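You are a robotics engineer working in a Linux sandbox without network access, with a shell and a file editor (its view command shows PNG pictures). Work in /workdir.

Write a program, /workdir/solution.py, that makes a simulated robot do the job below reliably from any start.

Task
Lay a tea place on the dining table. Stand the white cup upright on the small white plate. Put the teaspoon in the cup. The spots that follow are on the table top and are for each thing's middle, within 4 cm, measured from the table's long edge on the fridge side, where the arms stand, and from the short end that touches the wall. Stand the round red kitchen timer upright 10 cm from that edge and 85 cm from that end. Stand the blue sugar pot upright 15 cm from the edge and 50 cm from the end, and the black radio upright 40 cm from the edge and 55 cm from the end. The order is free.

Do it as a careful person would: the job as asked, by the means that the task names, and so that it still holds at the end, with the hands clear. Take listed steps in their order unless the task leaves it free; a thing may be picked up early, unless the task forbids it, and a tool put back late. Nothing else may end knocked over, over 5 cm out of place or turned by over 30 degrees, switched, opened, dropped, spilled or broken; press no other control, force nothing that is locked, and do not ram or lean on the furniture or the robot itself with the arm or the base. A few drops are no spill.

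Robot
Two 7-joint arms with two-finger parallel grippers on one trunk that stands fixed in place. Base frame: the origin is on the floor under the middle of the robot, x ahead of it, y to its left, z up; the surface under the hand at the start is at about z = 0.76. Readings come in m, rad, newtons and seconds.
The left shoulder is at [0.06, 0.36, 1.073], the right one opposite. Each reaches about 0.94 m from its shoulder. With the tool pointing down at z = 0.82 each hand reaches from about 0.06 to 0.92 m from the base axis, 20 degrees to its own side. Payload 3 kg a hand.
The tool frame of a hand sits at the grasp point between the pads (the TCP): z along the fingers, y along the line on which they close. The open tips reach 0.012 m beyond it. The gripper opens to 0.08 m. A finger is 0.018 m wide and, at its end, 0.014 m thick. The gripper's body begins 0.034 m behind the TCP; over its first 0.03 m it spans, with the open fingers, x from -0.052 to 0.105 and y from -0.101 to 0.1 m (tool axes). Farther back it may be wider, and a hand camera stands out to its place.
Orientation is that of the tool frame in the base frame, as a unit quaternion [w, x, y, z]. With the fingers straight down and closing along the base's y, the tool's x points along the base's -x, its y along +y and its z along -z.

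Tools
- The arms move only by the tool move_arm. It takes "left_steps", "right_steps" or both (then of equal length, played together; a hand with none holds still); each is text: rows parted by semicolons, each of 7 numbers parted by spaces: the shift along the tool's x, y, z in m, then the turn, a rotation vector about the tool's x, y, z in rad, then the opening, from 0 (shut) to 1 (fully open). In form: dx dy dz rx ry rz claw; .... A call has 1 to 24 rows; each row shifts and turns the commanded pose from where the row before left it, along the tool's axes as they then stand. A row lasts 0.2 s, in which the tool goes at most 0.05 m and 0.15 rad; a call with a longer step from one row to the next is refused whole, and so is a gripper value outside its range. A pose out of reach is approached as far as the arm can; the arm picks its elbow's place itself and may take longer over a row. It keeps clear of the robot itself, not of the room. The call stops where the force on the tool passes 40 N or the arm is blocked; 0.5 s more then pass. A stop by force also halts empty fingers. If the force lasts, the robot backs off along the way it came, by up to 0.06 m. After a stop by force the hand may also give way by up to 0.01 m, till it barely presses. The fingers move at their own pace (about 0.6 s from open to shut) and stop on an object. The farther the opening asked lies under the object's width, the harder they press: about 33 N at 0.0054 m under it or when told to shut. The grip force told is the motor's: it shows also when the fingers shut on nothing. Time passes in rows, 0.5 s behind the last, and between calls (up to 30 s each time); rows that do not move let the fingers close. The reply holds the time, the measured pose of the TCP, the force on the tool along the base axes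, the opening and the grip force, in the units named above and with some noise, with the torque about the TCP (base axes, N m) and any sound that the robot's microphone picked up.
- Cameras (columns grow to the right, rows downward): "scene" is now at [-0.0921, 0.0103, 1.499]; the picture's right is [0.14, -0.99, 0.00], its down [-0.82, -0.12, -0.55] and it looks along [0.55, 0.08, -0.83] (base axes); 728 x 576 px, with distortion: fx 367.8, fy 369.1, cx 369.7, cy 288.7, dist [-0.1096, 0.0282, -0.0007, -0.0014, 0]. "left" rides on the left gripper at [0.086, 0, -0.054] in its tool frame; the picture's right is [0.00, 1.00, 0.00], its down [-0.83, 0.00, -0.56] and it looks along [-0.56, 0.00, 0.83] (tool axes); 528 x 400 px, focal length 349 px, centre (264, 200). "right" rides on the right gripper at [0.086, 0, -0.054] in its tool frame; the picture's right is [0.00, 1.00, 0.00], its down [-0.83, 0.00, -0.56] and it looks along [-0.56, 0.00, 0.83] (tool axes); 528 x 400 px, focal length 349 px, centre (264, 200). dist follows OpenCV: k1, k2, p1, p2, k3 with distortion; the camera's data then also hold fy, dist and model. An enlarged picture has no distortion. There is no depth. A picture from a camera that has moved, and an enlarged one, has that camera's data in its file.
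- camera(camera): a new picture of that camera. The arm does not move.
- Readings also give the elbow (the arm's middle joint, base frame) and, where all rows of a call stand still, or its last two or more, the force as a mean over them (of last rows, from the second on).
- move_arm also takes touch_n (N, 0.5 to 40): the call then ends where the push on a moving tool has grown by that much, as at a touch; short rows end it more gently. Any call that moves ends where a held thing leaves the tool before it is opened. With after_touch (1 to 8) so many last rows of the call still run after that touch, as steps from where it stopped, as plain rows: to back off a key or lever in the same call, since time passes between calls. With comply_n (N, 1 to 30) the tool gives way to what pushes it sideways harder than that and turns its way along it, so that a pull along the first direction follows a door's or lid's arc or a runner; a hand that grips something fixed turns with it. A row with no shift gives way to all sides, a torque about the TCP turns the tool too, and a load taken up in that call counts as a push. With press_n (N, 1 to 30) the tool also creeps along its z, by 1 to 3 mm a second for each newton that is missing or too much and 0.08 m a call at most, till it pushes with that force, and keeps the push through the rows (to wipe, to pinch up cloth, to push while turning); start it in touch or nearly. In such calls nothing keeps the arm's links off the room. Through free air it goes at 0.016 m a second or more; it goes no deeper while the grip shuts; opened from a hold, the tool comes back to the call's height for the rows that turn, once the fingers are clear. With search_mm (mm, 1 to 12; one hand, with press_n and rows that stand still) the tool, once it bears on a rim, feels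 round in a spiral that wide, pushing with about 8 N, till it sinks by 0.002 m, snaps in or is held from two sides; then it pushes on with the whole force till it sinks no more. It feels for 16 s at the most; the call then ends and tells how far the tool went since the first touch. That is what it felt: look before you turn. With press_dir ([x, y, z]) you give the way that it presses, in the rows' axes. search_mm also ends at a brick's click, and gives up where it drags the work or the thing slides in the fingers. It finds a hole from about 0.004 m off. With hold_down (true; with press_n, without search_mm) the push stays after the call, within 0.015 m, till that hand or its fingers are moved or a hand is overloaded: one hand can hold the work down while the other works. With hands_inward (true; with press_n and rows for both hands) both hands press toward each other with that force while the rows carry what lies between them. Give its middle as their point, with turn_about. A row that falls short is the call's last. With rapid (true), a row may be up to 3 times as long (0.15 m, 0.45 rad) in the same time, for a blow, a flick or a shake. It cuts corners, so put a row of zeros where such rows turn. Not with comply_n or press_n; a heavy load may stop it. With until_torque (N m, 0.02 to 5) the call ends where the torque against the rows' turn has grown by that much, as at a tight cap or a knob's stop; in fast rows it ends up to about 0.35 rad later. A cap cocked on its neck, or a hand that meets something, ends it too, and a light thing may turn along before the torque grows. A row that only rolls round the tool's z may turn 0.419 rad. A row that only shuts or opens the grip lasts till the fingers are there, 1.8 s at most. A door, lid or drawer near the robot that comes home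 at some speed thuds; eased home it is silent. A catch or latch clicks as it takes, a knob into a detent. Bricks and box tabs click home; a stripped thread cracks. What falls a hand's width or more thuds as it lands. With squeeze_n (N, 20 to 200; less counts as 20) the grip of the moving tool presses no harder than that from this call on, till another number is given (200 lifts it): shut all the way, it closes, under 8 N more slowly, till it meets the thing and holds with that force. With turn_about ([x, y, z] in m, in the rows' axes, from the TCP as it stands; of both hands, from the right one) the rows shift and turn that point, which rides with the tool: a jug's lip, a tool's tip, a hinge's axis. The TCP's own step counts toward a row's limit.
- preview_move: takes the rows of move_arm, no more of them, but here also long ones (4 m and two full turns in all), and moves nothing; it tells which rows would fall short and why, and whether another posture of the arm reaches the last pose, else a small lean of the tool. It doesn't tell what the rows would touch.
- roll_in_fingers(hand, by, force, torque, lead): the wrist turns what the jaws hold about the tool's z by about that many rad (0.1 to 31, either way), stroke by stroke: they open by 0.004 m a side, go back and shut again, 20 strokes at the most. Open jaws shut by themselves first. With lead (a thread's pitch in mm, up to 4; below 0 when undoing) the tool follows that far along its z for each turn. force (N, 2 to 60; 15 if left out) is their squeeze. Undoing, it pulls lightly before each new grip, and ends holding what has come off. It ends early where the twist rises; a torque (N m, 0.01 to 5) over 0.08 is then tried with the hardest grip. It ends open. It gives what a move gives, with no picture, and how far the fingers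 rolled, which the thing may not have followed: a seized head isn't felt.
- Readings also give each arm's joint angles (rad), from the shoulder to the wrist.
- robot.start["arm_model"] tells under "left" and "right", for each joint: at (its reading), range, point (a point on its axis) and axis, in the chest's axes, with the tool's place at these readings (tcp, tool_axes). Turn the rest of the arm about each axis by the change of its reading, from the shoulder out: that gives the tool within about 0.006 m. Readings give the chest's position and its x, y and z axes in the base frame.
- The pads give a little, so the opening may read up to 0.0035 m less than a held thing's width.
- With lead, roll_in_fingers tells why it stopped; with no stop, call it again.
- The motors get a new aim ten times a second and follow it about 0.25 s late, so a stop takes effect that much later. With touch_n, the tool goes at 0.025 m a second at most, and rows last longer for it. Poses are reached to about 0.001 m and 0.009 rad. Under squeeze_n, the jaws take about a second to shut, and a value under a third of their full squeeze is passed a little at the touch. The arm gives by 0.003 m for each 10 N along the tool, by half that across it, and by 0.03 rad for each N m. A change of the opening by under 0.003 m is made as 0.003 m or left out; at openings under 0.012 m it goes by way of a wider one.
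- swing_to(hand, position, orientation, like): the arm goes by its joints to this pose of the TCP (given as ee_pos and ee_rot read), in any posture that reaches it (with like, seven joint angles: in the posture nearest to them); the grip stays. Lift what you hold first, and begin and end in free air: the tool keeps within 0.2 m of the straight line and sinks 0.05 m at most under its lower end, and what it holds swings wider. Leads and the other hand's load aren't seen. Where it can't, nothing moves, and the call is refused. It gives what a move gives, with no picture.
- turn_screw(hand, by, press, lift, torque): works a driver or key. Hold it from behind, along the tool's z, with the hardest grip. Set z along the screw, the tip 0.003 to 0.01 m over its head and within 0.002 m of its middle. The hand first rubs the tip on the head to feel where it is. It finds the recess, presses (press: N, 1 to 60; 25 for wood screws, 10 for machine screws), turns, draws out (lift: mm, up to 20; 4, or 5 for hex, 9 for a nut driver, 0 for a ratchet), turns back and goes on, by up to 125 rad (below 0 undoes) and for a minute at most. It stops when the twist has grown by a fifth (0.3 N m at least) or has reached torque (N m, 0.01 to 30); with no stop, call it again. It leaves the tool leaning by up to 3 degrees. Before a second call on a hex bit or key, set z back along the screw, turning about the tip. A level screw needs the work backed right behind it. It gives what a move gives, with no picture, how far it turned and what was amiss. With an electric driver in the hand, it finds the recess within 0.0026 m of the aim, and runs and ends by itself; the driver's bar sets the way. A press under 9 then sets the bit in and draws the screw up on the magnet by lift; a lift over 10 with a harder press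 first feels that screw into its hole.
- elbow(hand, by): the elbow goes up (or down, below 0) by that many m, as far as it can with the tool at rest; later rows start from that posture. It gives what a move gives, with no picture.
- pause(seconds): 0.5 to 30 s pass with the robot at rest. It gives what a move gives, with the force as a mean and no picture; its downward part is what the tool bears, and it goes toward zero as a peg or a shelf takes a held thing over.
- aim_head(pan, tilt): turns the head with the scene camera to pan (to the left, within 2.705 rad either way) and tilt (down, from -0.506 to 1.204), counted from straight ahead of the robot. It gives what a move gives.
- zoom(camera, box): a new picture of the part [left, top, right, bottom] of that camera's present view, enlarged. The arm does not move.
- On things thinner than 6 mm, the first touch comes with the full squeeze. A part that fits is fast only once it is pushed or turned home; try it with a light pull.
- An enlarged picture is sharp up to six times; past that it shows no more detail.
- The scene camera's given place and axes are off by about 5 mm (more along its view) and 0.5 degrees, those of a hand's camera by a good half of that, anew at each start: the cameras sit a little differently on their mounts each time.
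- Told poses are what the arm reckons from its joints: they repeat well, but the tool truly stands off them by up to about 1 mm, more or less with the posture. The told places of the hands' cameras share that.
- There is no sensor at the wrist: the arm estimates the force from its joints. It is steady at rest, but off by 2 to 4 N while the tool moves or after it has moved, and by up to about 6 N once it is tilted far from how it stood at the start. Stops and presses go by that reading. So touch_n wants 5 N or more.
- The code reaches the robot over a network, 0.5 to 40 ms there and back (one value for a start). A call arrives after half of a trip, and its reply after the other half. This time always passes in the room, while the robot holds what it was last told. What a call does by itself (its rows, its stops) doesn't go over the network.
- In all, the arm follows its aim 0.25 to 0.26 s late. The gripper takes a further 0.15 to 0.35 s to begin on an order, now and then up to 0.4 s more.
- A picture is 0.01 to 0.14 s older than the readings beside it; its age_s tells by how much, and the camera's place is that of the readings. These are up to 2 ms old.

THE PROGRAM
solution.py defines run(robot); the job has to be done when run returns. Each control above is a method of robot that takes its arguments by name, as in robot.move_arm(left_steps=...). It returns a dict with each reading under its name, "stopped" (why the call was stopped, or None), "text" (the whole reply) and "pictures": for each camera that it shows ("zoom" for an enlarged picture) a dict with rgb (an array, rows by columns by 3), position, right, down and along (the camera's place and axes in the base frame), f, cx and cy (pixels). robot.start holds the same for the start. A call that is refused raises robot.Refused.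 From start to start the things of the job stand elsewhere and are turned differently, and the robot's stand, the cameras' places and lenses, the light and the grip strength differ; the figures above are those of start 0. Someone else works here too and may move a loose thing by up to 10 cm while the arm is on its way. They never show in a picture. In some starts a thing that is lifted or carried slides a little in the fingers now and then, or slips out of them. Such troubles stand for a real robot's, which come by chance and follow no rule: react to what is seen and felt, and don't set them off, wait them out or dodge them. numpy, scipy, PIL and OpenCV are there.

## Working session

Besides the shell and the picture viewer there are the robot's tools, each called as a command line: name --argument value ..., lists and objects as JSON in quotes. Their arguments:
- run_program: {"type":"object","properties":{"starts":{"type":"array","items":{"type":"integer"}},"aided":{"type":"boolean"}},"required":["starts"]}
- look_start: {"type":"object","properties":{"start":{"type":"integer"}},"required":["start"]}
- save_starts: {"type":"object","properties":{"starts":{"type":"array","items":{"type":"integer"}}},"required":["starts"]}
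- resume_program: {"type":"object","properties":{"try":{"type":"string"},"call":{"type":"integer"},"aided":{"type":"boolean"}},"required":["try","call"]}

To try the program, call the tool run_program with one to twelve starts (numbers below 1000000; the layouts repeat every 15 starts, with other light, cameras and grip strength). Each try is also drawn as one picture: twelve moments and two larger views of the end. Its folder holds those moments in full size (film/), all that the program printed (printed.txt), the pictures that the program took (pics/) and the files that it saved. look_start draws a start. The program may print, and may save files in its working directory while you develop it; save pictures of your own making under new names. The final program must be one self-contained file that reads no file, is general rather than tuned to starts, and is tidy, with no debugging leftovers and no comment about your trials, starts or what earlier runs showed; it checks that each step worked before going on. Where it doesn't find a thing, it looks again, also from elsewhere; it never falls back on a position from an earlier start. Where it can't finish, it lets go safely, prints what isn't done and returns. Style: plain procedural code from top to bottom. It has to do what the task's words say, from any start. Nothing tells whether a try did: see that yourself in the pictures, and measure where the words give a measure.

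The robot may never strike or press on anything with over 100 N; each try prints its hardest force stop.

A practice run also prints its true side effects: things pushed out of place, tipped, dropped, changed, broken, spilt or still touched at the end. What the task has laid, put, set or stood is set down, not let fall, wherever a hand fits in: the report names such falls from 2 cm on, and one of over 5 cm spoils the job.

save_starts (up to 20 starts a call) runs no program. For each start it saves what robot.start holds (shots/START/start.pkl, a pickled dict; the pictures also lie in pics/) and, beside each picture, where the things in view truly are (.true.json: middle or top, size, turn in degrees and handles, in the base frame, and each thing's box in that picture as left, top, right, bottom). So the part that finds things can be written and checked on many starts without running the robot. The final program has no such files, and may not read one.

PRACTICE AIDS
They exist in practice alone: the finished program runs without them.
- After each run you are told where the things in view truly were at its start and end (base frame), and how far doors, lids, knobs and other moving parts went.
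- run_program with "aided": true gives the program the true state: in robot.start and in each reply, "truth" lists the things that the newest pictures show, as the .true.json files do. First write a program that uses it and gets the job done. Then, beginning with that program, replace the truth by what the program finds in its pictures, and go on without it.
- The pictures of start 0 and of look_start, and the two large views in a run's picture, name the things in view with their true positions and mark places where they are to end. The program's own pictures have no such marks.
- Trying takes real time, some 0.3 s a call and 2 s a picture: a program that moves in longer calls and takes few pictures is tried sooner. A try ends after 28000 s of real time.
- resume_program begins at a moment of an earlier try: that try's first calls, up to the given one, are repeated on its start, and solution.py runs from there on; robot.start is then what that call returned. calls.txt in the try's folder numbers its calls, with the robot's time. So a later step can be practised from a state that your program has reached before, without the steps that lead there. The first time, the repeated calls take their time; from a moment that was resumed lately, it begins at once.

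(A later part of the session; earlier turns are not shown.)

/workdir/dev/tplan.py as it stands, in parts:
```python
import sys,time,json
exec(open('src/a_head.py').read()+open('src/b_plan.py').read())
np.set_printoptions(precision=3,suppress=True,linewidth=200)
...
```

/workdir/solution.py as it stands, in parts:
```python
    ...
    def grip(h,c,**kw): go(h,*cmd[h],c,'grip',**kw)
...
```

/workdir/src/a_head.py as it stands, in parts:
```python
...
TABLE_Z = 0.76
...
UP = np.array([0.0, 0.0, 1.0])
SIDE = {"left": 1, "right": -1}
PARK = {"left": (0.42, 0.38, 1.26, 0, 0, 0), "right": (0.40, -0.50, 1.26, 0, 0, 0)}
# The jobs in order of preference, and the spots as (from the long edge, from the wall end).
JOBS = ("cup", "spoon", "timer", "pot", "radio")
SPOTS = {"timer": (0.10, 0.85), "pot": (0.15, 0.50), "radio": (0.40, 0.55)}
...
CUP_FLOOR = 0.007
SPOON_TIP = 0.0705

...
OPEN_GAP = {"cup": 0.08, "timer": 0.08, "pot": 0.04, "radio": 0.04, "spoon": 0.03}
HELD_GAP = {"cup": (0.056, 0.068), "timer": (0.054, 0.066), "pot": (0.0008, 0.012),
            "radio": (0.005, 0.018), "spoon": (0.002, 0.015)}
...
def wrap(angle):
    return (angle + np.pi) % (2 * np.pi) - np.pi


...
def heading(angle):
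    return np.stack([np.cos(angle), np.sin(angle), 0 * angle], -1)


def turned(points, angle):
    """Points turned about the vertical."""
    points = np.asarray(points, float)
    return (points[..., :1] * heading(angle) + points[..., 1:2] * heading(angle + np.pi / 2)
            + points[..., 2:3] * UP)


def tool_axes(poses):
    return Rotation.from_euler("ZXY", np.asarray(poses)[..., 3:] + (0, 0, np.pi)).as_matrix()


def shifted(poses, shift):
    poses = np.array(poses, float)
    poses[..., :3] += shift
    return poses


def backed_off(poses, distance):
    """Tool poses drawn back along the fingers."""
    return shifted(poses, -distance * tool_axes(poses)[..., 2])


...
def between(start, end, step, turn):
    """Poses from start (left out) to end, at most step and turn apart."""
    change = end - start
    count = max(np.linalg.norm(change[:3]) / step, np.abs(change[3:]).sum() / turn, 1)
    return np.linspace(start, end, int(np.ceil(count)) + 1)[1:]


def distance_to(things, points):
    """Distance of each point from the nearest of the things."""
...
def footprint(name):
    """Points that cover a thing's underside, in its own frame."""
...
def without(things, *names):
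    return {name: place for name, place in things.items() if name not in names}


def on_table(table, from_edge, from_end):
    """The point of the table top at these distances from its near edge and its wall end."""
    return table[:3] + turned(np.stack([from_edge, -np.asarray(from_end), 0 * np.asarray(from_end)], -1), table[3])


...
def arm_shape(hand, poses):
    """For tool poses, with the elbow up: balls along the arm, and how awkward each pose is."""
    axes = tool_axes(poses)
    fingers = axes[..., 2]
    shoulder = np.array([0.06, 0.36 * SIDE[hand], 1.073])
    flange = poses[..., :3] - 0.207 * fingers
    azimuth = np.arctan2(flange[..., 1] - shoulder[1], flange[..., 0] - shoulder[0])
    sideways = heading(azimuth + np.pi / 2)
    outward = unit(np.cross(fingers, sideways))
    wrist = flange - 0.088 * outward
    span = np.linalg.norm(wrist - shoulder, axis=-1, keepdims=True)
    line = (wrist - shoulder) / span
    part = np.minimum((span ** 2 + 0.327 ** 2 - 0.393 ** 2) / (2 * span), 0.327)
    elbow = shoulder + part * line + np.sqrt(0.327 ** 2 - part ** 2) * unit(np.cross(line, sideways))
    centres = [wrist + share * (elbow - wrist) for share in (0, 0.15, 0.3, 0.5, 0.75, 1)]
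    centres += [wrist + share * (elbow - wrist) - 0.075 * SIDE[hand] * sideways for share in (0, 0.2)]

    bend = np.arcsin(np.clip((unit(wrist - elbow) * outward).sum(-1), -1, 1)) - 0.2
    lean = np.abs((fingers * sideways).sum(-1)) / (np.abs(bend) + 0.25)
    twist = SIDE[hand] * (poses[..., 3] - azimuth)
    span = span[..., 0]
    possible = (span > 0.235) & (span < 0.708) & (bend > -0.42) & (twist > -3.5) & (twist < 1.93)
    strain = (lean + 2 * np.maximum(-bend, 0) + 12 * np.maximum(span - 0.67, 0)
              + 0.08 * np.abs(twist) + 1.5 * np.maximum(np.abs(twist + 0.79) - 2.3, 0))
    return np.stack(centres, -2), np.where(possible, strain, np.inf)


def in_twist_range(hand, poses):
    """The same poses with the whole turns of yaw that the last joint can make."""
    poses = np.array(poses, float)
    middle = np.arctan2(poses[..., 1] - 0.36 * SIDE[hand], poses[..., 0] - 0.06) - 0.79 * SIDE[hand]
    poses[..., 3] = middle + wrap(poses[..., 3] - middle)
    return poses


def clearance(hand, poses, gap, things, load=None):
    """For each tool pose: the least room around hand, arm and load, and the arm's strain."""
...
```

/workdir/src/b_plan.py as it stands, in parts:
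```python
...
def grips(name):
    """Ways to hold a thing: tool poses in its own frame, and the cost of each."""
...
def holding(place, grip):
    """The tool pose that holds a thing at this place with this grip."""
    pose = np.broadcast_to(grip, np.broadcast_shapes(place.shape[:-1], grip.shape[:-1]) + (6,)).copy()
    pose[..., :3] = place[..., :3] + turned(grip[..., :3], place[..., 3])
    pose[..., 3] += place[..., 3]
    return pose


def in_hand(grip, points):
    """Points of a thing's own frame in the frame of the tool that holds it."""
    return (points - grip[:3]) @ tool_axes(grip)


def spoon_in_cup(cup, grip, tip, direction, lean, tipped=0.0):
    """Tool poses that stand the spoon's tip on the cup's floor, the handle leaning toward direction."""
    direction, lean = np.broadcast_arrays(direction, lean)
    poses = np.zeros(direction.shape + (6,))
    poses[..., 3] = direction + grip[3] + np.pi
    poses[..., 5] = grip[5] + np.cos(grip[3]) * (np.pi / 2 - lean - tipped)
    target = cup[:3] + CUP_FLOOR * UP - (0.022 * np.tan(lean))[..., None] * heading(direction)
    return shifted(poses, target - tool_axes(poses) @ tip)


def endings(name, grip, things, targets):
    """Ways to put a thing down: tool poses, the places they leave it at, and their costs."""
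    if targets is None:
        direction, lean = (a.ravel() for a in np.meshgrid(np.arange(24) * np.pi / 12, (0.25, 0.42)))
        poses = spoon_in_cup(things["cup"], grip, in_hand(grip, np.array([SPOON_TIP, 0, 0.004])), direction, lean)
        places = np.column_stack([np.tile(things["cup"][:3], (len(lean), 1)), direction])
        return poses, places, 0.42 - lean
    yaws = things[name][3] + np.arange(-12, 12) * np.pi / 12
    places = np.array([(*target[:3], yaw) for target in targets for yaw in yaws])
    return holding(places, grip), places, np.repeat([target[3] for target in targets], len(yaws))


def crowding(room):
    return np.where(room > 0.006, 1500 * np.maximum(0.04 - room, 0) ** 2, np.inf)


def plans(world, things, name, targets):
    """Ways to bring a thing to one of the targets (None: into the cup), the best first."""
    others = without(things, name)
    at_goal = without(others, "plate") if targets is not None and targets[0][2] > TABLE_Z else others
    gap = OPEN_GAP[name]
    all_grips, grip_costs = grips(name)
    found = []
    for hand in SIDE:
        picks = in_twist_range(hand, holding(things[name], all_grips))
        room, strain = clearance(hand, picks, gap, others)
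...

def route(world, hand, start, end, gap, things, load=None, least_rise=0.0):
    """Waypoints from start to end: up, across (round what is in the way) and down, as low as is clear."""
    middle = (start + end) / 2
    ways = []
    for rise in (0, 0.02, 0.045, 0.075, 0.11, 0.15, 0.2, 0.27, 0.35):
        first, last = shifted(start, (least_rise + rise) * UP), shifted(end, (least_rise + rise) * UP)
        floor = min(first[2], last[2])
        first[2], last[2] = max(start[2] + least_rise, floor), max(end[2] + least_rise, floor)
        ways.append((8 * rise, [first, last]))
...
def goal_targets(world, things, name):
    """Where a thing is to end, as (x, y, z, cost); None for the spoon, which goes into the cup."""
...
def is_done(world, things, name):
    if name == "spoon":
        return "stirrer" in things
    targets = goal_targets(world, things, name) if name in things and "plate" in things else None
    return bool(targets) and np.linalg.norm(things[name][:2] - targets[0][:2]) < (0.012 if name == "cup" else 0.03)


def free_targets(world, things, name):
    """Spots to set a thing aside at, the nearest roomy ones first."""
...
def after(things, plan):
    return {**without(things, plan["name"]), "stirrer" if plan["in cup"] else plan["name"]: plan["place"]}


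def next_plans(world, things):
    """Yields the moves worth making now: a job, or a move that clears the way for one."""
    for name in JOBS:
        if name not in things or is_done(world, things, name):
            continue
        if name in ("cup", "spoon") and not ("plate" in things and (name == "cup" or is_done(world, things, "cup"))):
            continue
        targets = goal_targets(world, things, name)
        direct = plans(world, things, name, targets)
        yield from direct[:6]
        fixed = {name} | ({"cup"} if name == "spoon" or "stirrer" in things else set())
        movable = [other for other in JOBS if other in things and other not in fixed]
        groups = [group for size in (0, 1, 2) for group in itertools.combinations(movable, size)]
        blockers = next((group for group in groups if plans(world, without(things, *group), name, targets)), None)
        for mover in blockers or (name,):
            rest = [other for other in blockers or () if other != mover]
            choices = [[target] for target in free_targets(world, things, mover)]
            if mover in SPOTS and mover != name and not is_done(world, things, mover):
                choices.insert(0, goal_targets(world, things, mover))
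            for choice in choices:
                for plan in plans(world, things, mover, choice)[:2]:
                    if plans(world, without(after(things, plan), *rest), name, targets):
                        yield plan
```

```bash
cd /workdir; python3 - <<'E'
s=open('src/b_plan.py').read()
a=s.index('def in_hand(');b=s.index('def route(')
s=s[:a]+'''def in_hand(grip, points):
    """Points of a thing's own frame in the frame of the tool that holds it."""
    return (points - grip[:3]) @ tool_axes(grip)


def tipped_into_cup(place, grip, lean):
    """The tool pose that stands the spoon's tip on the cup's floor, the handle leaning along the place's yaw."""
    pose = np.zeros(grip.shape)
    pose[..., 3] = place[..., 3] + grip[..., 3] + np.pi
    pose[..., 5] = grip[..., 5] + np.cos(grip[..., 3]) * (np.pi / 2 - lean)
    to_tip = np.einsum("...ij,...kj,...k->...i", tool_axes(pose), tool_axes(grip), SPOON_TIP - grip[..., :3])
    return shifted(pose, place[..., :3] + CUP_FLOOR * UP - 0.009 * heading(place[..., 3]) - to_tip)


def letting_go(name, place, grip, in_cup):
    return tipped_into_cup(place, grip, SPOON_LEAN) if in_cup else holding(place, grip)


def crowding(room):
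    return np.where(room > 0.006, 1500 * np.maximum(0.04 - room, 0) ** 2, np.inf)


def endings(hand, things, name, targets, picks, grips_, costs):
    """The best ways to finish these grips at one of the targets (None: in the cup), as plans."""
    in_cup = targets is None
    others = without(things, name)
    options = np.array([(*target[:3], things[name][3] + turn, target[3]) for turn in np.arange(24) * np.pi / 12
                        for target in targets or [(*things["cup"][:3], 0)]])
    places, place_costs = options[:, :4], options[:, 4]
    if not in_cup:
        beside = without(others, "plate") if places[0, 2] > TABLE_Z else others
        outline = places[:, None, :3] + turned(footprint(name), places[:, None, 3])
        place_costs = place_costs + crowding(distance_to(beside, outline).min(-1))
    which, where = np.nonzero(np.isfinite(costs[:, None] + place_costs))
    if not len(which):
        return []
    puts = in_twist_range(hand, letting_go(name, places[where], grips_[which], in_cup))
    totals = (costs[which] + place_costs[where] + 0.15 * np.abs(puts[:, 3] - picks[which, 3])
              + np.maximum(arm_shape(hand, puts)[1], arm_shape(hand, shifted(puts, 0.06 * UP))[1]))
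    order = np.argsort(totals)[:np.isfinite(totals).sum()]
    found = []
    for batch in np.split(order, np.arange(200, len(order), 200)):
        if not len(batch) or len(found) >= 8 and totals[batch[0]] > found[0]["cost"]:
            break
        room = np.minimum(*(clearance(hand, backed_off(puts[batch], back), OPEN_GAP[name], others)[0]
                            for back in (0, 0.05)))
        found += [{"name": name, "hand": hand, "in cup": in_cup, "cost": cost, "grip": grips_[which[k]],
                   "pick": picks[which[k]], "put": puts[k], "place": places[where[k]]}
                  for k, cost in zip(batch, totals[batch] + crowding(room)) if np.isfinite(cost)]
        found = sorted(found, key=lambda plan: plan["cost"])[:8]
    return found


def plans(things, name, targets):
    """Ways to bring a thing to one of the targets, the best first."""
    all_grips, grip_costs = grips(name)
    found = []
    for hand in SIDE:
        picks = in_twist_range(hand, holding(things[name], all_grips))
        rooms, strains = zip(*(clearance(hand, backed_off(picks, back), OPEN_GAP[name], without(things, name))
                               for back in (0, HOVER)))
        costs = grip_costs + crowding(np.minimum(*rooms)) + np.maximum(*strains)
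        found += endings(hand, things, name, targets, picks, all_grips, costs)
    return sorted(found, key=lambda plan: plan["cost"])


'''+s[b:]
a=s.index('def next_plans(')
s=s[:a]+'''def clearing_plans(world, things, name, limit):
    """Yields moves after which a job can be done: of a thing in its way, or of the thing itself part way."""
    targets = goal_targets(world, things, name)

    def can_do(state):
        return any(plan["cost"] < limit for plan in plans(state, name, targets))

    fixed = (name, "cup") if name == "spoon" or "stirrer" in things else (name,)
    movable = [other for other in JOBS if other in things and other not in fixed]
    groups = [group for size in (0, 1, 2) for group in itertools.combinations(movable, size)]
    blockers = next((group for group in groups if can_do(without(things, *group))), ())
    for mover in blockers + (name,):
        rest = [other for other in blockers if other != mover and mover != name]
        for target in free_targets(world, things, mover):
            for plan in plans(things, mover, [target])[:1]:
                if plan["cost"] < limit and can_do(without(after(things, plan), *rest)):
                    yield plan


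def next_plans(world, things):
    """Yields the moves worth making now: easy jobs, then moves that make a job easy, then harder ones."""
    ready = [name for name in JOBS if name in things and not is_done(world, things, name)
             and (name != "cup" or "plate" in things) and (name != "spoon" or is_done(world, things, "cup"))]
    direct = [plan for name in ready for plan in plans(things, name, goal_targets(world, things, name))]
    for low, limit in ((0, 1.6), (1.6, 2.6), (2.6, 8)):
        yield from (plan for plan in direct if low <= plan["cost"] < limit)
        for name in ready if low else ():
            yield from itertools.islice(clearing_plans(world, things, name, limit), 4)

'''
s=s.replace('''    targets = goal_targets(world, things, name) if name in things and "plate" in things else None
    return bool(targets) and np.linalg.norm(things[name][:2] - targets[0][:2]) < (0.012 if name == "cup" else 0.03)''',
'''    if name not in things or name == "cup" and "plate" not in things:
        return False
    miss = np.linalg.norm(things[name][:2] - goal_targets(world, things, name)[0][:2])
    return miss < (0.012 if name == "cup" else 0.03)''')
open('src/b_plan.py','w').write(s)
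s=open('src/a_head.py').read()
s=s.replace('SPOON_TIP = 0.0705','SPOON_TIP = np.array([0.0705, 0, 0.004])\nSPOON_LEAN = 0.40\nHOVER = 0.09')
s=s.replace('JOBS = ("cup", "spoon", "timer", "pot", "radio")','JOBS = ("timer", "cup", "spoon", "pot", "radio")')
open('src/a_head.py','w').write(s)
E
python3 dev/tplan.py $(seq 0 14) | cut -c1-170 | grep -v "left: \[\]"
```

```text
== 0
  timer left cost 1.33 [ 0.661  0.421  0.799 -0.297  0.     0.25 ] [ 0.43  -0.14   0.799 -0.82   0.     0.25 ] 4 3 rise 0.025 0.4s
  cup right cost 0.94 [ 0.468 -0.379  0.808 -0.332  0.     0.   ] [ 0.638 -0.139  0.813 -0.332  0.     0.   ] 3 3 rise 0.045 0.4s
  spoon left cost 0.87 [ 0.56   0.134  0.775 -1.571  0.     0.6  ] [ 0.659 -0.16   0.892 -0.785  0.    -0.571] 3 4 rise 0.100 0.6s
  pot right cost 0.01 [0.483 0.213 0.824 0.96  0.    0.   ] [0.533 0.173 0.824 0.96  0.    0.   ] 3 3 rise 0.025 0.3s
  radio right cost 1.29 [ 0.84  -0.289  0.946 -1.03   0.45   0.   ] [ 0.73   0.16   0.946 -0.768  0.45   0.   ] 3 4 rise 0.025 0.1s
== 1
  timer left cost 0.18 [ 0.65   0.23   0.792 -1.047  0.     0.   ] [ 0.43  -0.19   0.792 -1.047  0.     0.   ] 3 4 rise 0.025 0.5s
  cup right cost 1.00 [ 0.445 -0.367  0.808  1.169  0.     0.   ] [ 0.426 -0.052  0.813  1.169  0.     0.   ] 3 4 rise 0.070 0.5s
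  pot right cost 0.01 [0.504 0.196 0.824 0.89  0.    0.   ] [0.531 0.119 0.824 0.89  0.    0.   ] 3 3 rise 0.025 0.3s
  radio right cost 0.98 [ 0.733 -0.207  0.946  1.396 -0.3    0.   ] [ 0.73   0.11   0.946  2.182 -0.3    0.   ] 3 3 rise 0.025 0.2s
  spoon left cost 1.94 [ 0.662  0.331  0.774 -0.262  0.    -0.2  ] [ 0.404 -0.03   0.891 -0.785  0.     0.971] 4 4 rise 0.175 0.8s
== 2
  timer left cost 0.18 [ 0.822  0.343  0.792 -0.908  0.     0.   ] [ 0.38  -0.14   0.792 -0.908  0.     0.   ] 3 4 rise 0.025 0.4s
  cup right cost 1.02 [ 0.429 -0.303  0.808  1.396  0.     0.   ] [0.49  0.02  0.813 1.396 0.    0.   ] 3 4 rise 0.045 0.3s
  pot right cost 0.01 [0.303 0.321 0.824 1.222 0.    0.   ] [0.369 0.232 0.824 1.222 0.    0.   ] 3 3 rise 0.025 0.2s
  radio right cost 1.09 [ 0.843 -0.087  0.946 -0.122  0.15  -0.3  ] [ 0.68   0.16   0.946  0.14   0.15  -0.3  ] 3 3 rise 0.025 0.1s
  radio left cost 0.12 [0.68  0.16  0.946 0.14  0.    0.   ] [0.76  0.1   0.946 0.14  0.    0.   ] 3 3 rise 0.025 0.3s
  radio left cost 0.22 [0.76  0.1   0.946 0.14  0.    0.   ] [ 0.68   0.16   0.946 -0.122  0.     0.   ] 3 3 rise 0.025 0.2s
  spoon left cost 2.41 [ 0.504  0.37   0.774  0.175  0.    -0.2  ] [ 0.465  0.038  0.891 -0.611  0.     0.971] 4 4 rise 0.135 0.6s
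== 3
  timer left cost 0.68 [ 0.528  0.283  0.792 -2.601  0.     0.   ] [ 0.38  -0.19   0.792 -1.553  0.     0.   ] 4 3 rise 0.045 0.4s
  cup right cost 1.15 [ 0.454 -0.274  0.808  2.304  0.     0.   ] [ 0.374 -0.05   0.813  2.304  0.     0.   ] 3 4 rise 0.045 0.3s
  spoon left cost 1.50 [ 0.517  0.04   0.774 -1.134  0.    -0.2  ] [ 0.354 -0.026  0.891 -0.873  0.     0.971] 3 4 rise 0.100 0.6s
  pot right cost 0.02 [0.422 0.254 0.824 0.82  0.    0.   ] [0.478 0.116 0.824 0.82  0.    0.   ] 3 3 rise 0.025 0.2s
  radio right cost 0.83 [ 0.865 -0.209  0.946  0.052  0.    -0.3  ] [ 0.68   0.11   0.946  0.576  0.    -0.3  ] 3 3 rise 0.025 0.1s
== 4
  timer right cost 0.94 [0.439 0.178 0.792 1.117 0.    0.   ] [ 0.38  -0.19   0.792 -0.716  0.     0.   ] 3 3 rise 0.045 0.3s
  cup left cost 1.11 [ 0.465 -0.254  0.808 -1.257  0.     0.   ] [ 0.39  -0.047  0.813 -1.257  0.     0.   ] 3 4 rise 0.045 0.3s
  spoon left cost 0.95 [ 0.619  0.223  0.775 -0.489  0.     0.6  ] [ 0.412 -0.067  0.892 -0.75   0.    -0.571] 3 4 rise 0.070 0.7s
  pot left cost 0.04 [ 0.381  0.278  0.824 -0.576  0.     0.   ] [ 0.395  0.105  0.824 -0.576  0.     0.   ] 4 3 rise 0.025 0.2s
  radio right cost 1.35 [ 0.875 -0.099  0.946  0.838 -0.15  -0.3  ] [ 0.68   0.11   0.946  1.1   -0.15  -0.3  ] 3 3 rise 0.025 0.1s
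== 5
  timer left cost 0.07 [ 0.65   0.353  0.792 -0.82   0.     0.   ] [ 0.43  -0.14   0.792 -0.82   0.     0.   ] 3 4 rise 0.025 0.3s
  cup right cost 0.97 [ 0.636 -0.277  0.808 -0.209  0.     0.   ] [ 0.419  0.018  0.813 -0.209  0.     0.   ] 3 3 rise 0.045 0.3s
  spoon left cost 0.90 [ 0.545  0.189  0.775 -0.314  0.     0.6  ] [ 0.439 -0.004  0.892 -0.838  0.    -0.571] 3 4 rise 0.100 0.5s
  pot right cost 0.09 [0.461 0.269 0.824 0.384 0.    0.   ] [0.504 0.15  0.824 0.384 0.    0.   ] 3 3 rise 0.025 0.3s
  radio right cost 1.30 [ 0.815 -0.329  0.946  1.309 -0.45  -0.15 ] [ 0.73   0.16   0.946  1.833 -0.45  -0.15 ] 3 3 rise 0.025 0.1s
== 6
  timer left cost 0.26 [ 0.731  0.401  0.792 -1.047  0.     0.   ] [ 0.43  -0.14   0.792 -1.047  0.     0.   ] 4 3 rise 0.045 0.6s
  cup right cost 1.05 [ 0.604 -0.363  0.808 -0.785  0.     0.   ] [ 0.489  0.003  0.813 -0.785  0.     0.   ] 3 3 rise 0.045 0.5s
  pot right cost 0.01 [0.378 0.256 0.824 0.977 0.    0.   ] [0.426 0.246 0.824 0.977 0.    0.   ] 3 3 rise 0.025 0.4s
  radio right cost 1.06 [ 0.774 -0.136  0.946  1.937 -0.45   0.   ] [ 0.73   0.16   0.946  2.199 -0.45   0.   ] 3 3 rise 0.025 0.2s
  spoon left cost 2.49 [ 0.655  0.408  0.772 -2.059  0.     0.   ] [ 0.668 -0.12   0.772 -0.75   0.     0.   ] 4 4 rise 0.135 1.1s
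  spoon left cost 1.23 [ 0.661 -0.113  0.774 -0.75   0.    -0.2  ] [ 0.471  0.02   0.877 -0.75   0.     0.971] 3 3 rise 0.100 0.3s
== 7
  timer left cost 0.88 [ 0.771  0.426  0.792 -0.436  0.     0.   ] [ 0.43  -0.14   0.792 -0.436  0.     0.   ] 4 3 rise 0.045 0.6s
  cup left cost 0.98 [ 0.471 -0.343  0.817 -1.082  0.    -0.3  ] [ 0.556  0.016  0.822 -0.559  0.    -0.3  ] 3 4 rise 0.045 0.5s
  pot right cost 0.01 [0.379 0.3   0.824 1.012 0.    0.   ] [0.425 0.244 0.824 1.012 0.    0.   ] 3 3 rise 0.025 0.4s
  radio right cost 1.05 [ 0.803 -0.088  0.946  1.885 -0.45   0.   ] [ 0.73   0.16   0.946  2.147 -0.45   0.   ] 3 3 rise 0.025 0.2s
  pot right cost 0.01 [0.425 0.244 0.824 1.012 0.    0.   ] [0.395 0.254 0.824 1.012 0.    0.   ] 3 3 rise 0.025 0.2s
  pot right cost 0.01 [0.395 0.254 0.824 1.012 0.    0.   ] [0.425 0.244 0.824 1.012 0.    0.   ] 3 3 rise 0.025 0.3s
  pot right cost 0.01 [0.425 0.244 0.824 1.012 0.    0.   ] [0.395 0.254 0.824 1.012 0.    0.   ] 3 3 rise 0.025 0.2s
  pot right cost 0.01 [0.395 0.254 0.824 1.012 0.    0.   ] [0.425 0.244 0.824 1.012 0.    0.   ] 3 3 rise 0.025 0.3s
  pot right cost 0.01 [0.425 0.244 0.824 1.012 0.    0.   ] [0.395 0.254 0.824 1.012 0.    0.   ] 3 3 rise 0.025 0.2s
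  pot right cost 0.01 [0.395 0.254 0.824 1.012 0.    0.   ] [0.425 0.244 0.824 1.012 0.    0.   ] 3 3 rise 0.025 0.3s
  left: ['spoon']
== 8
  timer left cost 0.07 [ 0.71   0.365  0.792 -0.785  0.     0.   ] [ 0.48  -0.09   0.792 -0.785  0.     0.   ] 3 3 rise 0.045 0.5s
  cup right cost 0.96 [ 0.495 -0.323  0.808  0.925  0.     0.   ] [ 0.637 -0.016  0.813  0.925  0.     0.   ] 3 3 rise 0.100 0.6s
  spoon left cost 1.03 [ 0.61   0.184  0.775 -1.571  0.     0.6  ] [ 0.663 -0.031  0.892 -0.524  0.    -0.571] 3 4 rise 0.100 0.6s
  pot left cost 0.02 [ 0.461  0.22   0.824 -0.436  0.     0.   ] [ 0.503  0.201  0.824 -0.436  0.     0.   ] 3 3 rise 0.025 0.3s
  radio right cost 2.52 [ 0.768 -0.229  0.946  0.175  0.9    0.   ] [ 0.78   0.21   0.946 -0.873  0.9    0.   ] 3 4 rise 0.045 0.4s
== 9
  cup right cost 1.21 [ 0.493 -0.141  0.817  0.367  0.    -0.3  ] [ 0.797 -0.049  0.822  0.367  0.    -0.3  ] 3 3 rise 0.045 0.3s
  timer left cost 0.11 [ 0.69   0.362  0.792 -1.1    0.     0.   ] [ 0.48  -0.09   0.792 -1.1    0.     0.   ] 3 3 rise 0.025 0.3s
  spoon left cost 0.37 [ 0.596  0.202  0.775 -0.262  0.     0.5  ] [ 0.818 -0.061  0.878 -0.524  0.    -0.671] 3 4 rise 0.070 0.5s
  pot left cost 0.02 [ 0.499  0.346  0.824 -0.175  0.     0.   ] [ 0.519  0.196  0.824 -0.175  0.     0.   ] 3 3 rise 0.025 0.2s
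  radio right cost 0.02 [ 0.759 -0.294  0.946  0.279  0.     0.   ] [ 0.62  -0.27   0.946  0.279  0.     0.   ] 3 3 rise 0.025 1.8s
  radio left cost 1.23 [ 0.62  -0.27   0.946  0.279 -0.3   -0.15 ] [ 0.78   0.21   0.946  0.803 -0.3   -0.15 ] 3 4 rise 0.100 0.9s
== 10
  cup left cost 0.87 [ 0.445 -0.164  0.817 -0.681  0.     0.3  ] [ 0.457  0.     0.822 -0.681  0.     0.3  ] 3 3 rise 0.045 0.3s
  timer right cost 0.21 [0.488 0.154 0.792 1.85  0.    0.   ] [ 0.43  -0.14   0.792  1.85   0.     0.   ] 3 3 rise 0.100 0.6s
  pot left cost 0.02 [ 0.411  0.273  0.824 -0.454  0.     0.   ] [ 0.452  0.152  0.824 -0.454  0.     0.   ] 3 3 rise 0.025 0.3s
  radio right cost 1.09 [ 0.681 -0.285  0.946  1.728 -0.45   0.   ] [ 0.73   0.16   0.946  2.251 -0.45   0.   ] 3 3 rise 0.025 0.2s
  spoon left cost 1.88 [ 0.693  0.399  0.774 -2.67   0.    -0.2  ] [ 0.436  0.023  0.891 -0.838  0.     0.971] 4 3 rise 0.175 0.9s
== 11
  cup right cost 1.00 [ 0.523 -0.288  0.808 -0.506  0.     0.   ] [ 0.544 -0.04   0.813 -0.506  0.     0.   ] 3 3 rise 0.045 0.3s
  radio right cost 1.32 [ 0.892 -0.248  0.946 -0.035  0.15  -0.3  ] [ 0.73   0.11   0.946  0.227  0.15  -0.3  ] 3 3 rise 0.025 0.2s
  timer left cost 2.45 [ 0.58   0.359  0.799  1.134  0.    -0.25 ] [ 0.43  -0.19   0.799 -0.96   0.    -0.25 ] 4 3 rise 0.100 0.6s
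  spoon right cost 2.19 [0.404 0.115 0.774 1.379 0.    0.2  ] [ 0.532 -0.022  0.868  2.164  0.    -0.971] 3 3 rise 0.135 0.5s
  pot right cost 0.01 [0.372 0.307 0.824 1.134 0.    0.   ] [0.421 0.187 0.824 1.134 0.    0.   ] 3 3 rise 0.025 0.2s
== 12
  timer left cost 1.17 [ 0.559  0.342  0.792 -1.169  0.     0.   ] [ 0.38  -0.14   0.792 -1.169  0.     0.   ] 3 4 rise 0.025 0.5s
  cup left cost 1.14 [ 0.35  -0.23   0.817 -1.326  0.     0.3  ] [ 0.408  0.013  0.822 -0.803  0.     0.3  ] 3 3 rise 0.100 0.5s
  spoon right cost 1.50 [ 0.51   0.134  0.774  1.571  0.    -0.2  ] [ 0.386 -0.009  0.891  0.785  0.     0.971] 3 3 rise 0.135 0.6s
  pot right cost 0.01 [0.318 0.26  0.824 1.152 0.    0.   ] [0.371 0.236 0.824 1.152 0.    0.   ] 3 3 rise 0.025 0.4s
  radio right cost 0.77 [ 0.787 -0.169  0.946  1.676 -0.3    0.   ] [ 0.68   0.16   0.946  2.199 -0.3    0.   ] 3 3 rise 0.025 0.2s
== 13
  timer left cost 0.98 [ 0.576  0.285  0.792 -2.566  0.     0.   ] [ 0.43  -0.19   0.792 -2.566  0.     0.   ] 4 4 rise 0.045 0.4s
  cup right cost 0.93 [ 0.405 -0.388  0.808 -0.192  0.     0.   ] [ 0.598 -0.078  0.813 -0.192  0.     0.   ] 3 3 rise 0.045 0.3s
  spoon left cost 1.26 [0.653 0.111 0.775 0.017 0.    0.5  ] [ 0.615 -0.095  0.878 -0.768  0.    -0.671] 3 4 rise 0.100 0.6s
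  pot right cost 0.02 [0.481 0.247 0.824 0.768 0.    0.   ] [0.525 0.113 0.824 0.768 0.    0.   ] 3 3 rise 0.025 0.2s
  radio right cost 1.09 [ 0.84  -0.274  0.946  0.925 -0.3    0.   ] [ 0.73   0.11   0.946  1.972 -0.3    0.   ] 3 3 rise 0.025 0.1s
== 14
  timer left cost 0.15 [0.786 0.374 0.792 0.559 0.    0.   ] [ 0.48  -0.09   0.792  0.559  0.     0.   ] 3 3 rise 0.045 0.4s
  cup left cost 1.43 [ 0.76   0.033  0.808 -1.833  0.     0.   ] [ 0.537  0.046  0.813 -1.833  0.     0.   ] 3 3 rise 0.045 0.2s
  spoon left cost 1.22 [ 0.457  0.268  0.775 -1.396  0.     0.6  ] [ 0.561  0.029  0.892 -0.611  0.    -0.571] 3 4 rise 0.100 0.6s
  pot left cost 0.04 [ 0.584  0.367  0.824 -0.401  0.     0.   ] [ 0.505  0.2    0.824 -0.401  0.     0.   ] 3 3 rise 0.025 0.2s
  radio right cost 0.67 [ 0.812 -0.116  0.946 -0.122  0.15  -0.15 ] [ 0.8   -0.09   0.946 -0.122  0.15  -0.15 ] 3 3 rise 0.025 0.8s
  radio left cost 1.79 [ 0.8   -0.09   0.946 -0.122 -0.3   -0.3  ] [ 0.78   0.21   0.946  0.401 -0.3   -0.3  ] 3 3 rise 0.025 0.1s<string>:166: RuntimeWarning: invalid value encountered in sqrt
```

```bash
cd /workdir; python3 - <<'E'
s=open('src/b_plan.py').read()
a=s.index('def next_plans(')
s=s[:a]+'''def next_plans(world, things):
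    """Yields the moves worth making now: for each job in turn, the job itself or a move that clears its way."""
    ready = [name for name in JOBS if name in things and not is_done(world, things, name)
             and (name != "cup" or "plate" in things) and (name != "spoon" or is_done(world, things, "cup"))]
    ready.sort(key=lambda name: name != world.get("cleared for"))
    for limit in (3, 8):
        for name in ready:
            yield from (plan for plan in plans(things, name, goal_targets(world, things, name)) if plan["cost"] < limit)
        for name in ready:
            world["cleared for"] = name
            yield from itertools.islice(clearing_plans(world, things, name, limit), 4)

'''
s=s.replace('''        room = np.minimum(*(clearance(hand, backed_off(puts[batch], back), OPEN_GAP[name], others)[0]
                            for back in (0, 0.05)))''','''        room = np.minimum(*(clearance(hand, backed_off(puts[batch], back), OPEN_GAP[name], beside)[0]
                            for back in (0, 0.05)))''')
s=s.replace('''    if not in_cup:
        beside = without(others, "plate") if places[0, 2] > TABLE_Z else others
''','''    beside = without(others, "plate") if not in_cup and places[0, 2] > TABLE_Z else others
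    if not in_cup:
''')
open('src/b_plan.py','w').write(s)
s=open('src/a_head.py').read()
s=s.replace('part = np.minimum((span ** 2 + 0.327 ** 2 - 0.393 ** 2) / (2 * span), 0.327)','part = np.clip((span ** 2 + 0.327 ** 2 - 0.393 ** 2) / (2 * span), -0.327, 0.327)')
s=s.replace('JOBS = ("timer", "cup", "spoon", "pot", "radio")','JOBS = ("cup", "timer", "spoon", "pot", "radio")')
open('src/a_head.py','w').write(s)
E
cat > src/c_move.py <<'E'

# ---------------------------------------------------------------- moving

def tool_pose(world, hand):
    """The measured pose of a hand, its yaw counted on from the last one."""
    w, x, y, z = world["reading"][hand + "_ee_rot"]
    yaw, roll, pitch = Rotation.from_quat([x, y, z, w]).as_euler("ZXY")
    last = world["yaw"][hand]
    return np.array([*world["reading"][hand + "_ee_pos"], last + wrap(yaw - last), roll, wrap(pitch - np.pi)])


def finger_gap(world, hand):
    return world["reading"][hand + "_finger_gap"]


def rows_text(poses, gap):
    """The rows that lead from each pose to the next."""
    axes = tool_axes(poses)
    shifts = np.einsum("nji,nj->ni", axes[:-1], np.diff(poses[:, :3], axis=0))
    turns = Rotation.from_matrix(np.swapaxes(axes[:-1], 1, 2) @ axes[1:]).as_rotvec()
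    return ";".join(" ".join(f"{value:.5f}" for value in (*shift, *turn, gap / 0.08))
                    for shift, turn in zip(shifts, turns))


def move(world, hand, waypoints, step=0.04, **options):
    """Goes through the waypoints; False if the arm was stopped or ended somewhere else."""
    poses = [tool_pose(world, hand)]
    for waypoint in waypoints:
        if np.abs(waypoint - poses[-1]).max() > 1e-4:
            poses += [poses[-1]] * (len(poses) > 1) + list(between(poses[-1], waypoint, step, 0.13))
    for first in range(1, len(poses), 24):
        batch = np.array([tool_pose(world, hand)] + poses[first:first + 24])
        if np.linalg.norm(batch[0, :3] - poses[first - 1][:3]) > 0.008 or np.abs(batch[0] - poses[first - 1]).max() > 0.018:
            batch = np.array(poses[first - 1:first + 24])
        world["reading"] = world["robot"].move_arm(**{hand + "_steps": rows_text(batch, world["gap"][hand])}, **options)
        turned_to = [pose[3] for pose in batch if np.abs(wrap(pose[3] - tool_pose(world, hand)[3])) < 0.3]
        world["yaw"][hand] = turned_to[-1] if turned_to else tool_pose(world, hand)[3]
        if world["reading"]["stopped"]:
            return False
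    miss = tool_pose(world, hand) - poses[-1]
    return np.linalg.norm(miss[:3]) < 0.012 and np.abs(miss[3:]).max() < 0.08


def set_gap(world, hand, gap):
    world["gap"][hand] = gap
    world["reading"] = world["robot"].move_arm(**{hand + "_steps": rows_text(np.array([tool_pose(world, hand)] * 2), gap)})


def arm_can_follow(world, hand, waypoints):
    poses = [tool_pose(world, hand)]
    for waypoint in waypoints:
        poses += list(between(poses[-1], waypoint, 1.0, 1.0))
    reply = world["robot"].preview_move(**{hand + "_steps": rows_text(np.array(poses[:25]), 0.08)})
    return hand + " hand would fall short" not in reply


def travel(world, things, hand, end):
    """Takes an empty hand to a pose by a clear way."""
    way = route(world, hand, tool_pose(world, hand), end, max(finger_gap(world, hand), world["gap"][hand]), things)
    return way is not None and move(world, hand, way)


def park(world, things, hand):
    """Takes a hand up and out of the scene camera's view."""
    home = np.array(PARK[hand], float)
    if np.abs(tool_pose(world, hand) - home).max() > 0.03:
        if not travel(world, things, hand, home):
            print('PARK fallback')
            here = tool_pose(world, hand)
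            move(world, hand, [shifted(here, max(1.15 - here[2], 0) * UP)])
            move(world, hand, [home])

E
cat > src/dev_truth.py <<'E'

NM={'tea cup':'cup','dessert plate':'plate','teaspoon':'spoon','kitchen timer':'timer','sugar pot':'pot','radio':'radio','recipe file':'file'}
TRUTH={}
def take_truth(r):
    for t in r.get('truth') or []:
        if t['name'] in NM:
            n=NM[t['name']];y=np.radians(t['yaw']);p=np.array([*t['centre'][:2],t['foot_top_z'][0],y])
            if n=='cup': p[:3]-=0.0195*heading(y)
            if n=='file': p[3]-=np.pi/2
            TRUTH[n]=(p,t)
def project(pic,P):
    P=np.asarray(P,float)-pic['position']
    z=P@pic['along'];x=P@pic['right']/z;y=P@pic['down']/z
    if pic.get('dist') is not None:
        k1,k2,p1,p2,k3=pic['dist'];r=x*x+y*y;k=1+r*(k1+r*(k2+r*k3))
        x,y=x*k+2*p1*x*y+p2*(r+2*x*x),y*k+p1*(r+2*y*y)+2*p2*x*y
    return np.stack([pic['f']*x+pic['cx'],pic.get('fy',pic['f'])*y+pic['cy']],-1)
def snap(world,cam,tag,P=None,box=None):
    world['robot'].tag=tag
    if P is not None:
        u,v=project(world['scene'],P);u=np.clip(u,70,658);v=np.clip(v,56,520);box=[int(u-70),int(v-56),int(u+70),int(v+56)]
    r=world['robot'].zoom(camera=cam,box=box) if box else world['robot'].camera(camera=cam)
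    take_truth(r)
    return list(r['pictures'].values())[0]
def survey(world,things):
    snap(world,'scene','survey',box=[120,160,440,410]);snap(world,'scene','survey',box=[340,160,660,410])
    for n,(p,t) in TRUTH.items():
        if t['tilt']>8 and n!='spoon': print('TILTED',t)
        things[n]=p.copy()
        if n in('timer','pot','plate'): things[n][3]=0
    t=TRUTH['spoon'][1]
    if t['foot_top_z'][1]>0.85:
        d=np.array(t['centre'][:2])-things['cup'][:2];things.pop('spoon');things['stirrer']=np.array([*things['cup'][:3],np.arctan2(d[1],d[0])])
def seen(world,hand,name,tag,scene=False):
    snap(world,hand,tag+' '+name)
    if scene: snap(world,'scene',tag+' '+name,P=TRUTH[name][0][:3]+0.04*UP)
    p=TRUTH[name][0].copy()
    if name in('timer','pot','plate'): p[3]=0
    return p
def holds(world,hand,name):
    return HELD_GAP[name][0]<finger_gap(world,hand)<HELD_GAP[name][1] and world['reading'][hand+'_grasp_force']>10
def say(world,hand,*a):
    r=world['reading'];print('  ',r['clock'],*a,r[hand+'_ee_pos'],r[hand+'_force'],r[hand+'_finger_gap'],r[hand+'_grasp_force'],r[hand+'_joint angles'],(r['stopped'] or '')[:90])
def tr(n): t=TRUTH[n][1];return (t['centre'],t['yaw'],t['tilt'],t['foot_top_z'])
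NEAR={'cup':0.045,'timer':0.05,'pot':0.042,'radio':0.035,'spoon':0.025}
def carry_route(world,things,plan,start):
    n,h=plan['name'],plan['hand'];ld=in_hand(plan['grip'],footprint(n))
    if plan['in cup']: return route(world,h,shifted(start,0.025*UP),shifted(plan['put'],0.09*UP),0.01,without(things,n),ld)
    w=route(world,h,start,plan['put'],OPEN_GAP[n],without(things,n),ld,0.025)
    return w and w[:-1]
def do(world,things,plan):
    n,h=plan['name'],plan['hand']
    world['gap'][h]=OPEN_GAP[n]
    if not travel(world,things,h,backed_off(plan['pick'],HOVER)): say(world,h,'TRAVEL FAILED');return
    pick=plan['pick']
    for tag,back in (('hover',NEAR[n]),('near',0),('at',None)):
        p=seen(world,h,n,tag)
        if np.linalg.norm(p[:2]-things[n][:2])>0.012:
            say(world,h,'MOVED',n,tag,things[n],p);things[n]=p;move(world,h,[backed_off(pick,HOVER)]);return
        if back is not None and not move(world,h,[backed_off(pick,back)],step=0.02,**({} if back else {'touch_n':7})):
            say(world,h,'TOUCHED',tag)
            if np.linalg.norm(tool_pose(world,h)[:3]-pick[:3])>0.004: seen(world,h,n,'touched');print(tr(n));move(world,h,[backed_off(pick,HOVER)]);return
    set_gap(world,h,0);say(world,h,'gripped')
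    def drop(why):
        say(world,h,why);seen(world,h,n,'lost',True);print(tr(n));set_gap(world,h,OPEN_GAP[n]);move(world,h,[backed_off(tool_pose(world,h),0.06)])
    if not holds(world,h,n): return drop('EMPTY')
    way=carry_route(world,things,plan,pick)
    if not move(world,h,way[:1],step=0.015) or not holds(world,h,n): return drop('LOST lift')
    seen(world,h,n,'lifted',n=='spoon');say(world,h,'lifted',tr(n))
    if not move(world,h,way[1:],step=0.025) or not holds(world,h,n): return drop('LOST carry')
    seen(world,h,n,'over',True);say(world,h,'over',tr(n),tr('plate'),tr('cup'))
    if not move(world,h,[shifted(plan['put'],(0.07 if plan['in cup'] else 0.025)*UP)],step=0.015): return drop('LOST lower')
    move(world,h,[shifted(plan['put'],(0 if plan['in cup'] else -0.006)*UP)],step=0.005,touch_n=6)
    seen(world,h,n,'down');say(world,h,'down',tr(n))
    set_gap(world,h,OPEN_GAP[n]);move(world,h,[backed_off(tool_pose(world,h),0.08)],step=0.02)
    seen(world,h,n,'left');say(world,h,'left',tr(n))
    things.update(after(things,plan))
    if plan['in cup']: things.pop('spoon')
def main(robot):
    np.set_printoptions(precision=3,suppress=True,linewidth=200)
    world={'robot':robot,'reading':robot.start,'yaw':{'left':0,'right':0},'gap':{'left':0.08,'right':0.08}}
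    take_truth(robot.start)
    for h in SIDE:
        p=tool_pose(world,h);move(world,h,[shifted(p,max(1.16-p[2],0)*UP),np.array(PARK[h],float)])
    robot.aim_head(pan=0.08,tilt=0.8)
    world['scene']=snap(world,'scene','whole')
    things={};survey(world,things)
    for h,s in SIDE.items():
        for p in [(0.50,0.28*s,1.16,0,0,0.5),(0.62,0.20*s,1.13,-1.4*s,0,0.15),(0.64,0.22*s,1.13,1.2*s,0,0.25)]:
            move(world,h,[np.array(p,float)]);snap(world,h,'scan')
        move(world,h,[np.array(PARK[h],float)])
    world['table']=table=np.array([things['file'][0]-0.17,things['file'][1]+0.19,0.76,0])
    things['wall']=np.array([*on_table(table,0.4,-0.05),0])
    for n in NM.values(): snap(world,'scene','close '+n,P=things[n][:3]+0.04*UP)
    for k in range(12):
        for plan in next_plans(world,things):
            h=plan['hand'];hover=backed_off(plan['pick'],HOVER)
            w0=route(world,h,tool_pose(world,h),hover,OPEN_GAP[plan['name']],things);w1=carry_route(world,things,plan,plan['pick'])
            if not(w0 and w1): print('no route',plan['name'],bool(w0),bool(w1));continue
            if arm_can_follow(world,h,w0+[plan['pick']]+w1+[plan['put']]): break
            print('preview says no',plan['name'],h,plan['pick'],plan['put'],robot.last['text'][:300])
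        else: break
        print(plan['name'],h,'cost %.2f'%plan['cost'],plan['pick'],plan['put'],'rise %.3f'%(w1[0][2]-plan['pick'][2]))
        do(world,things,plan)
        park(world,things,h);survey(world,things)
    print('left:',[n for n in JOBS if not is_done(world,things,n)])
    snap(world,'scene','final',P=things['cup'][:3]+0.05*UP)
E
cat > src/dev_log.py <<'E'

class Logger:
    def __init__(s,r): s.r=r;s.start=r.start;s.Refused=r.Refused;s.log=[];s.tag='';s.rec('start',{},r.start)
    def rec(s,n,kw,r):
        s.last=r;d={k:v for k,v in r.items() if k!='pictures'}
        d['pictures']={c:{k:v for k,v in p.items() if k!='rgb'} for c,p in (r.get('pictures') or {}).items()}
        s.log.append((n,kw,s.tag,d))
    def __getattr__(s,n):
        def f(**kw):
            r=getattr(s.r,n)(**kw);s.rec(n,kw,r);return r
        return f
def run(robot):
    import pickle
    L=Logger(robot)
    try: main(L)
    finally: pickle.dump(L.log,open('log.pkl','wb'))
E
cat src/a_head.py src/b_plan.py src/c_move.py src/dev_truth.py src/dev_log.py > solution.py; python3 dev/tplan.py $(seq 0 14) | cut -c1-170 | grep -E "==|no route|left: \['"
```

```text
== 0
== 1
== 2
== 3
== 4
== 5
== 6
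== 7
== 8
== 9
== 10
== 11
== 12
== 13
== 14
```

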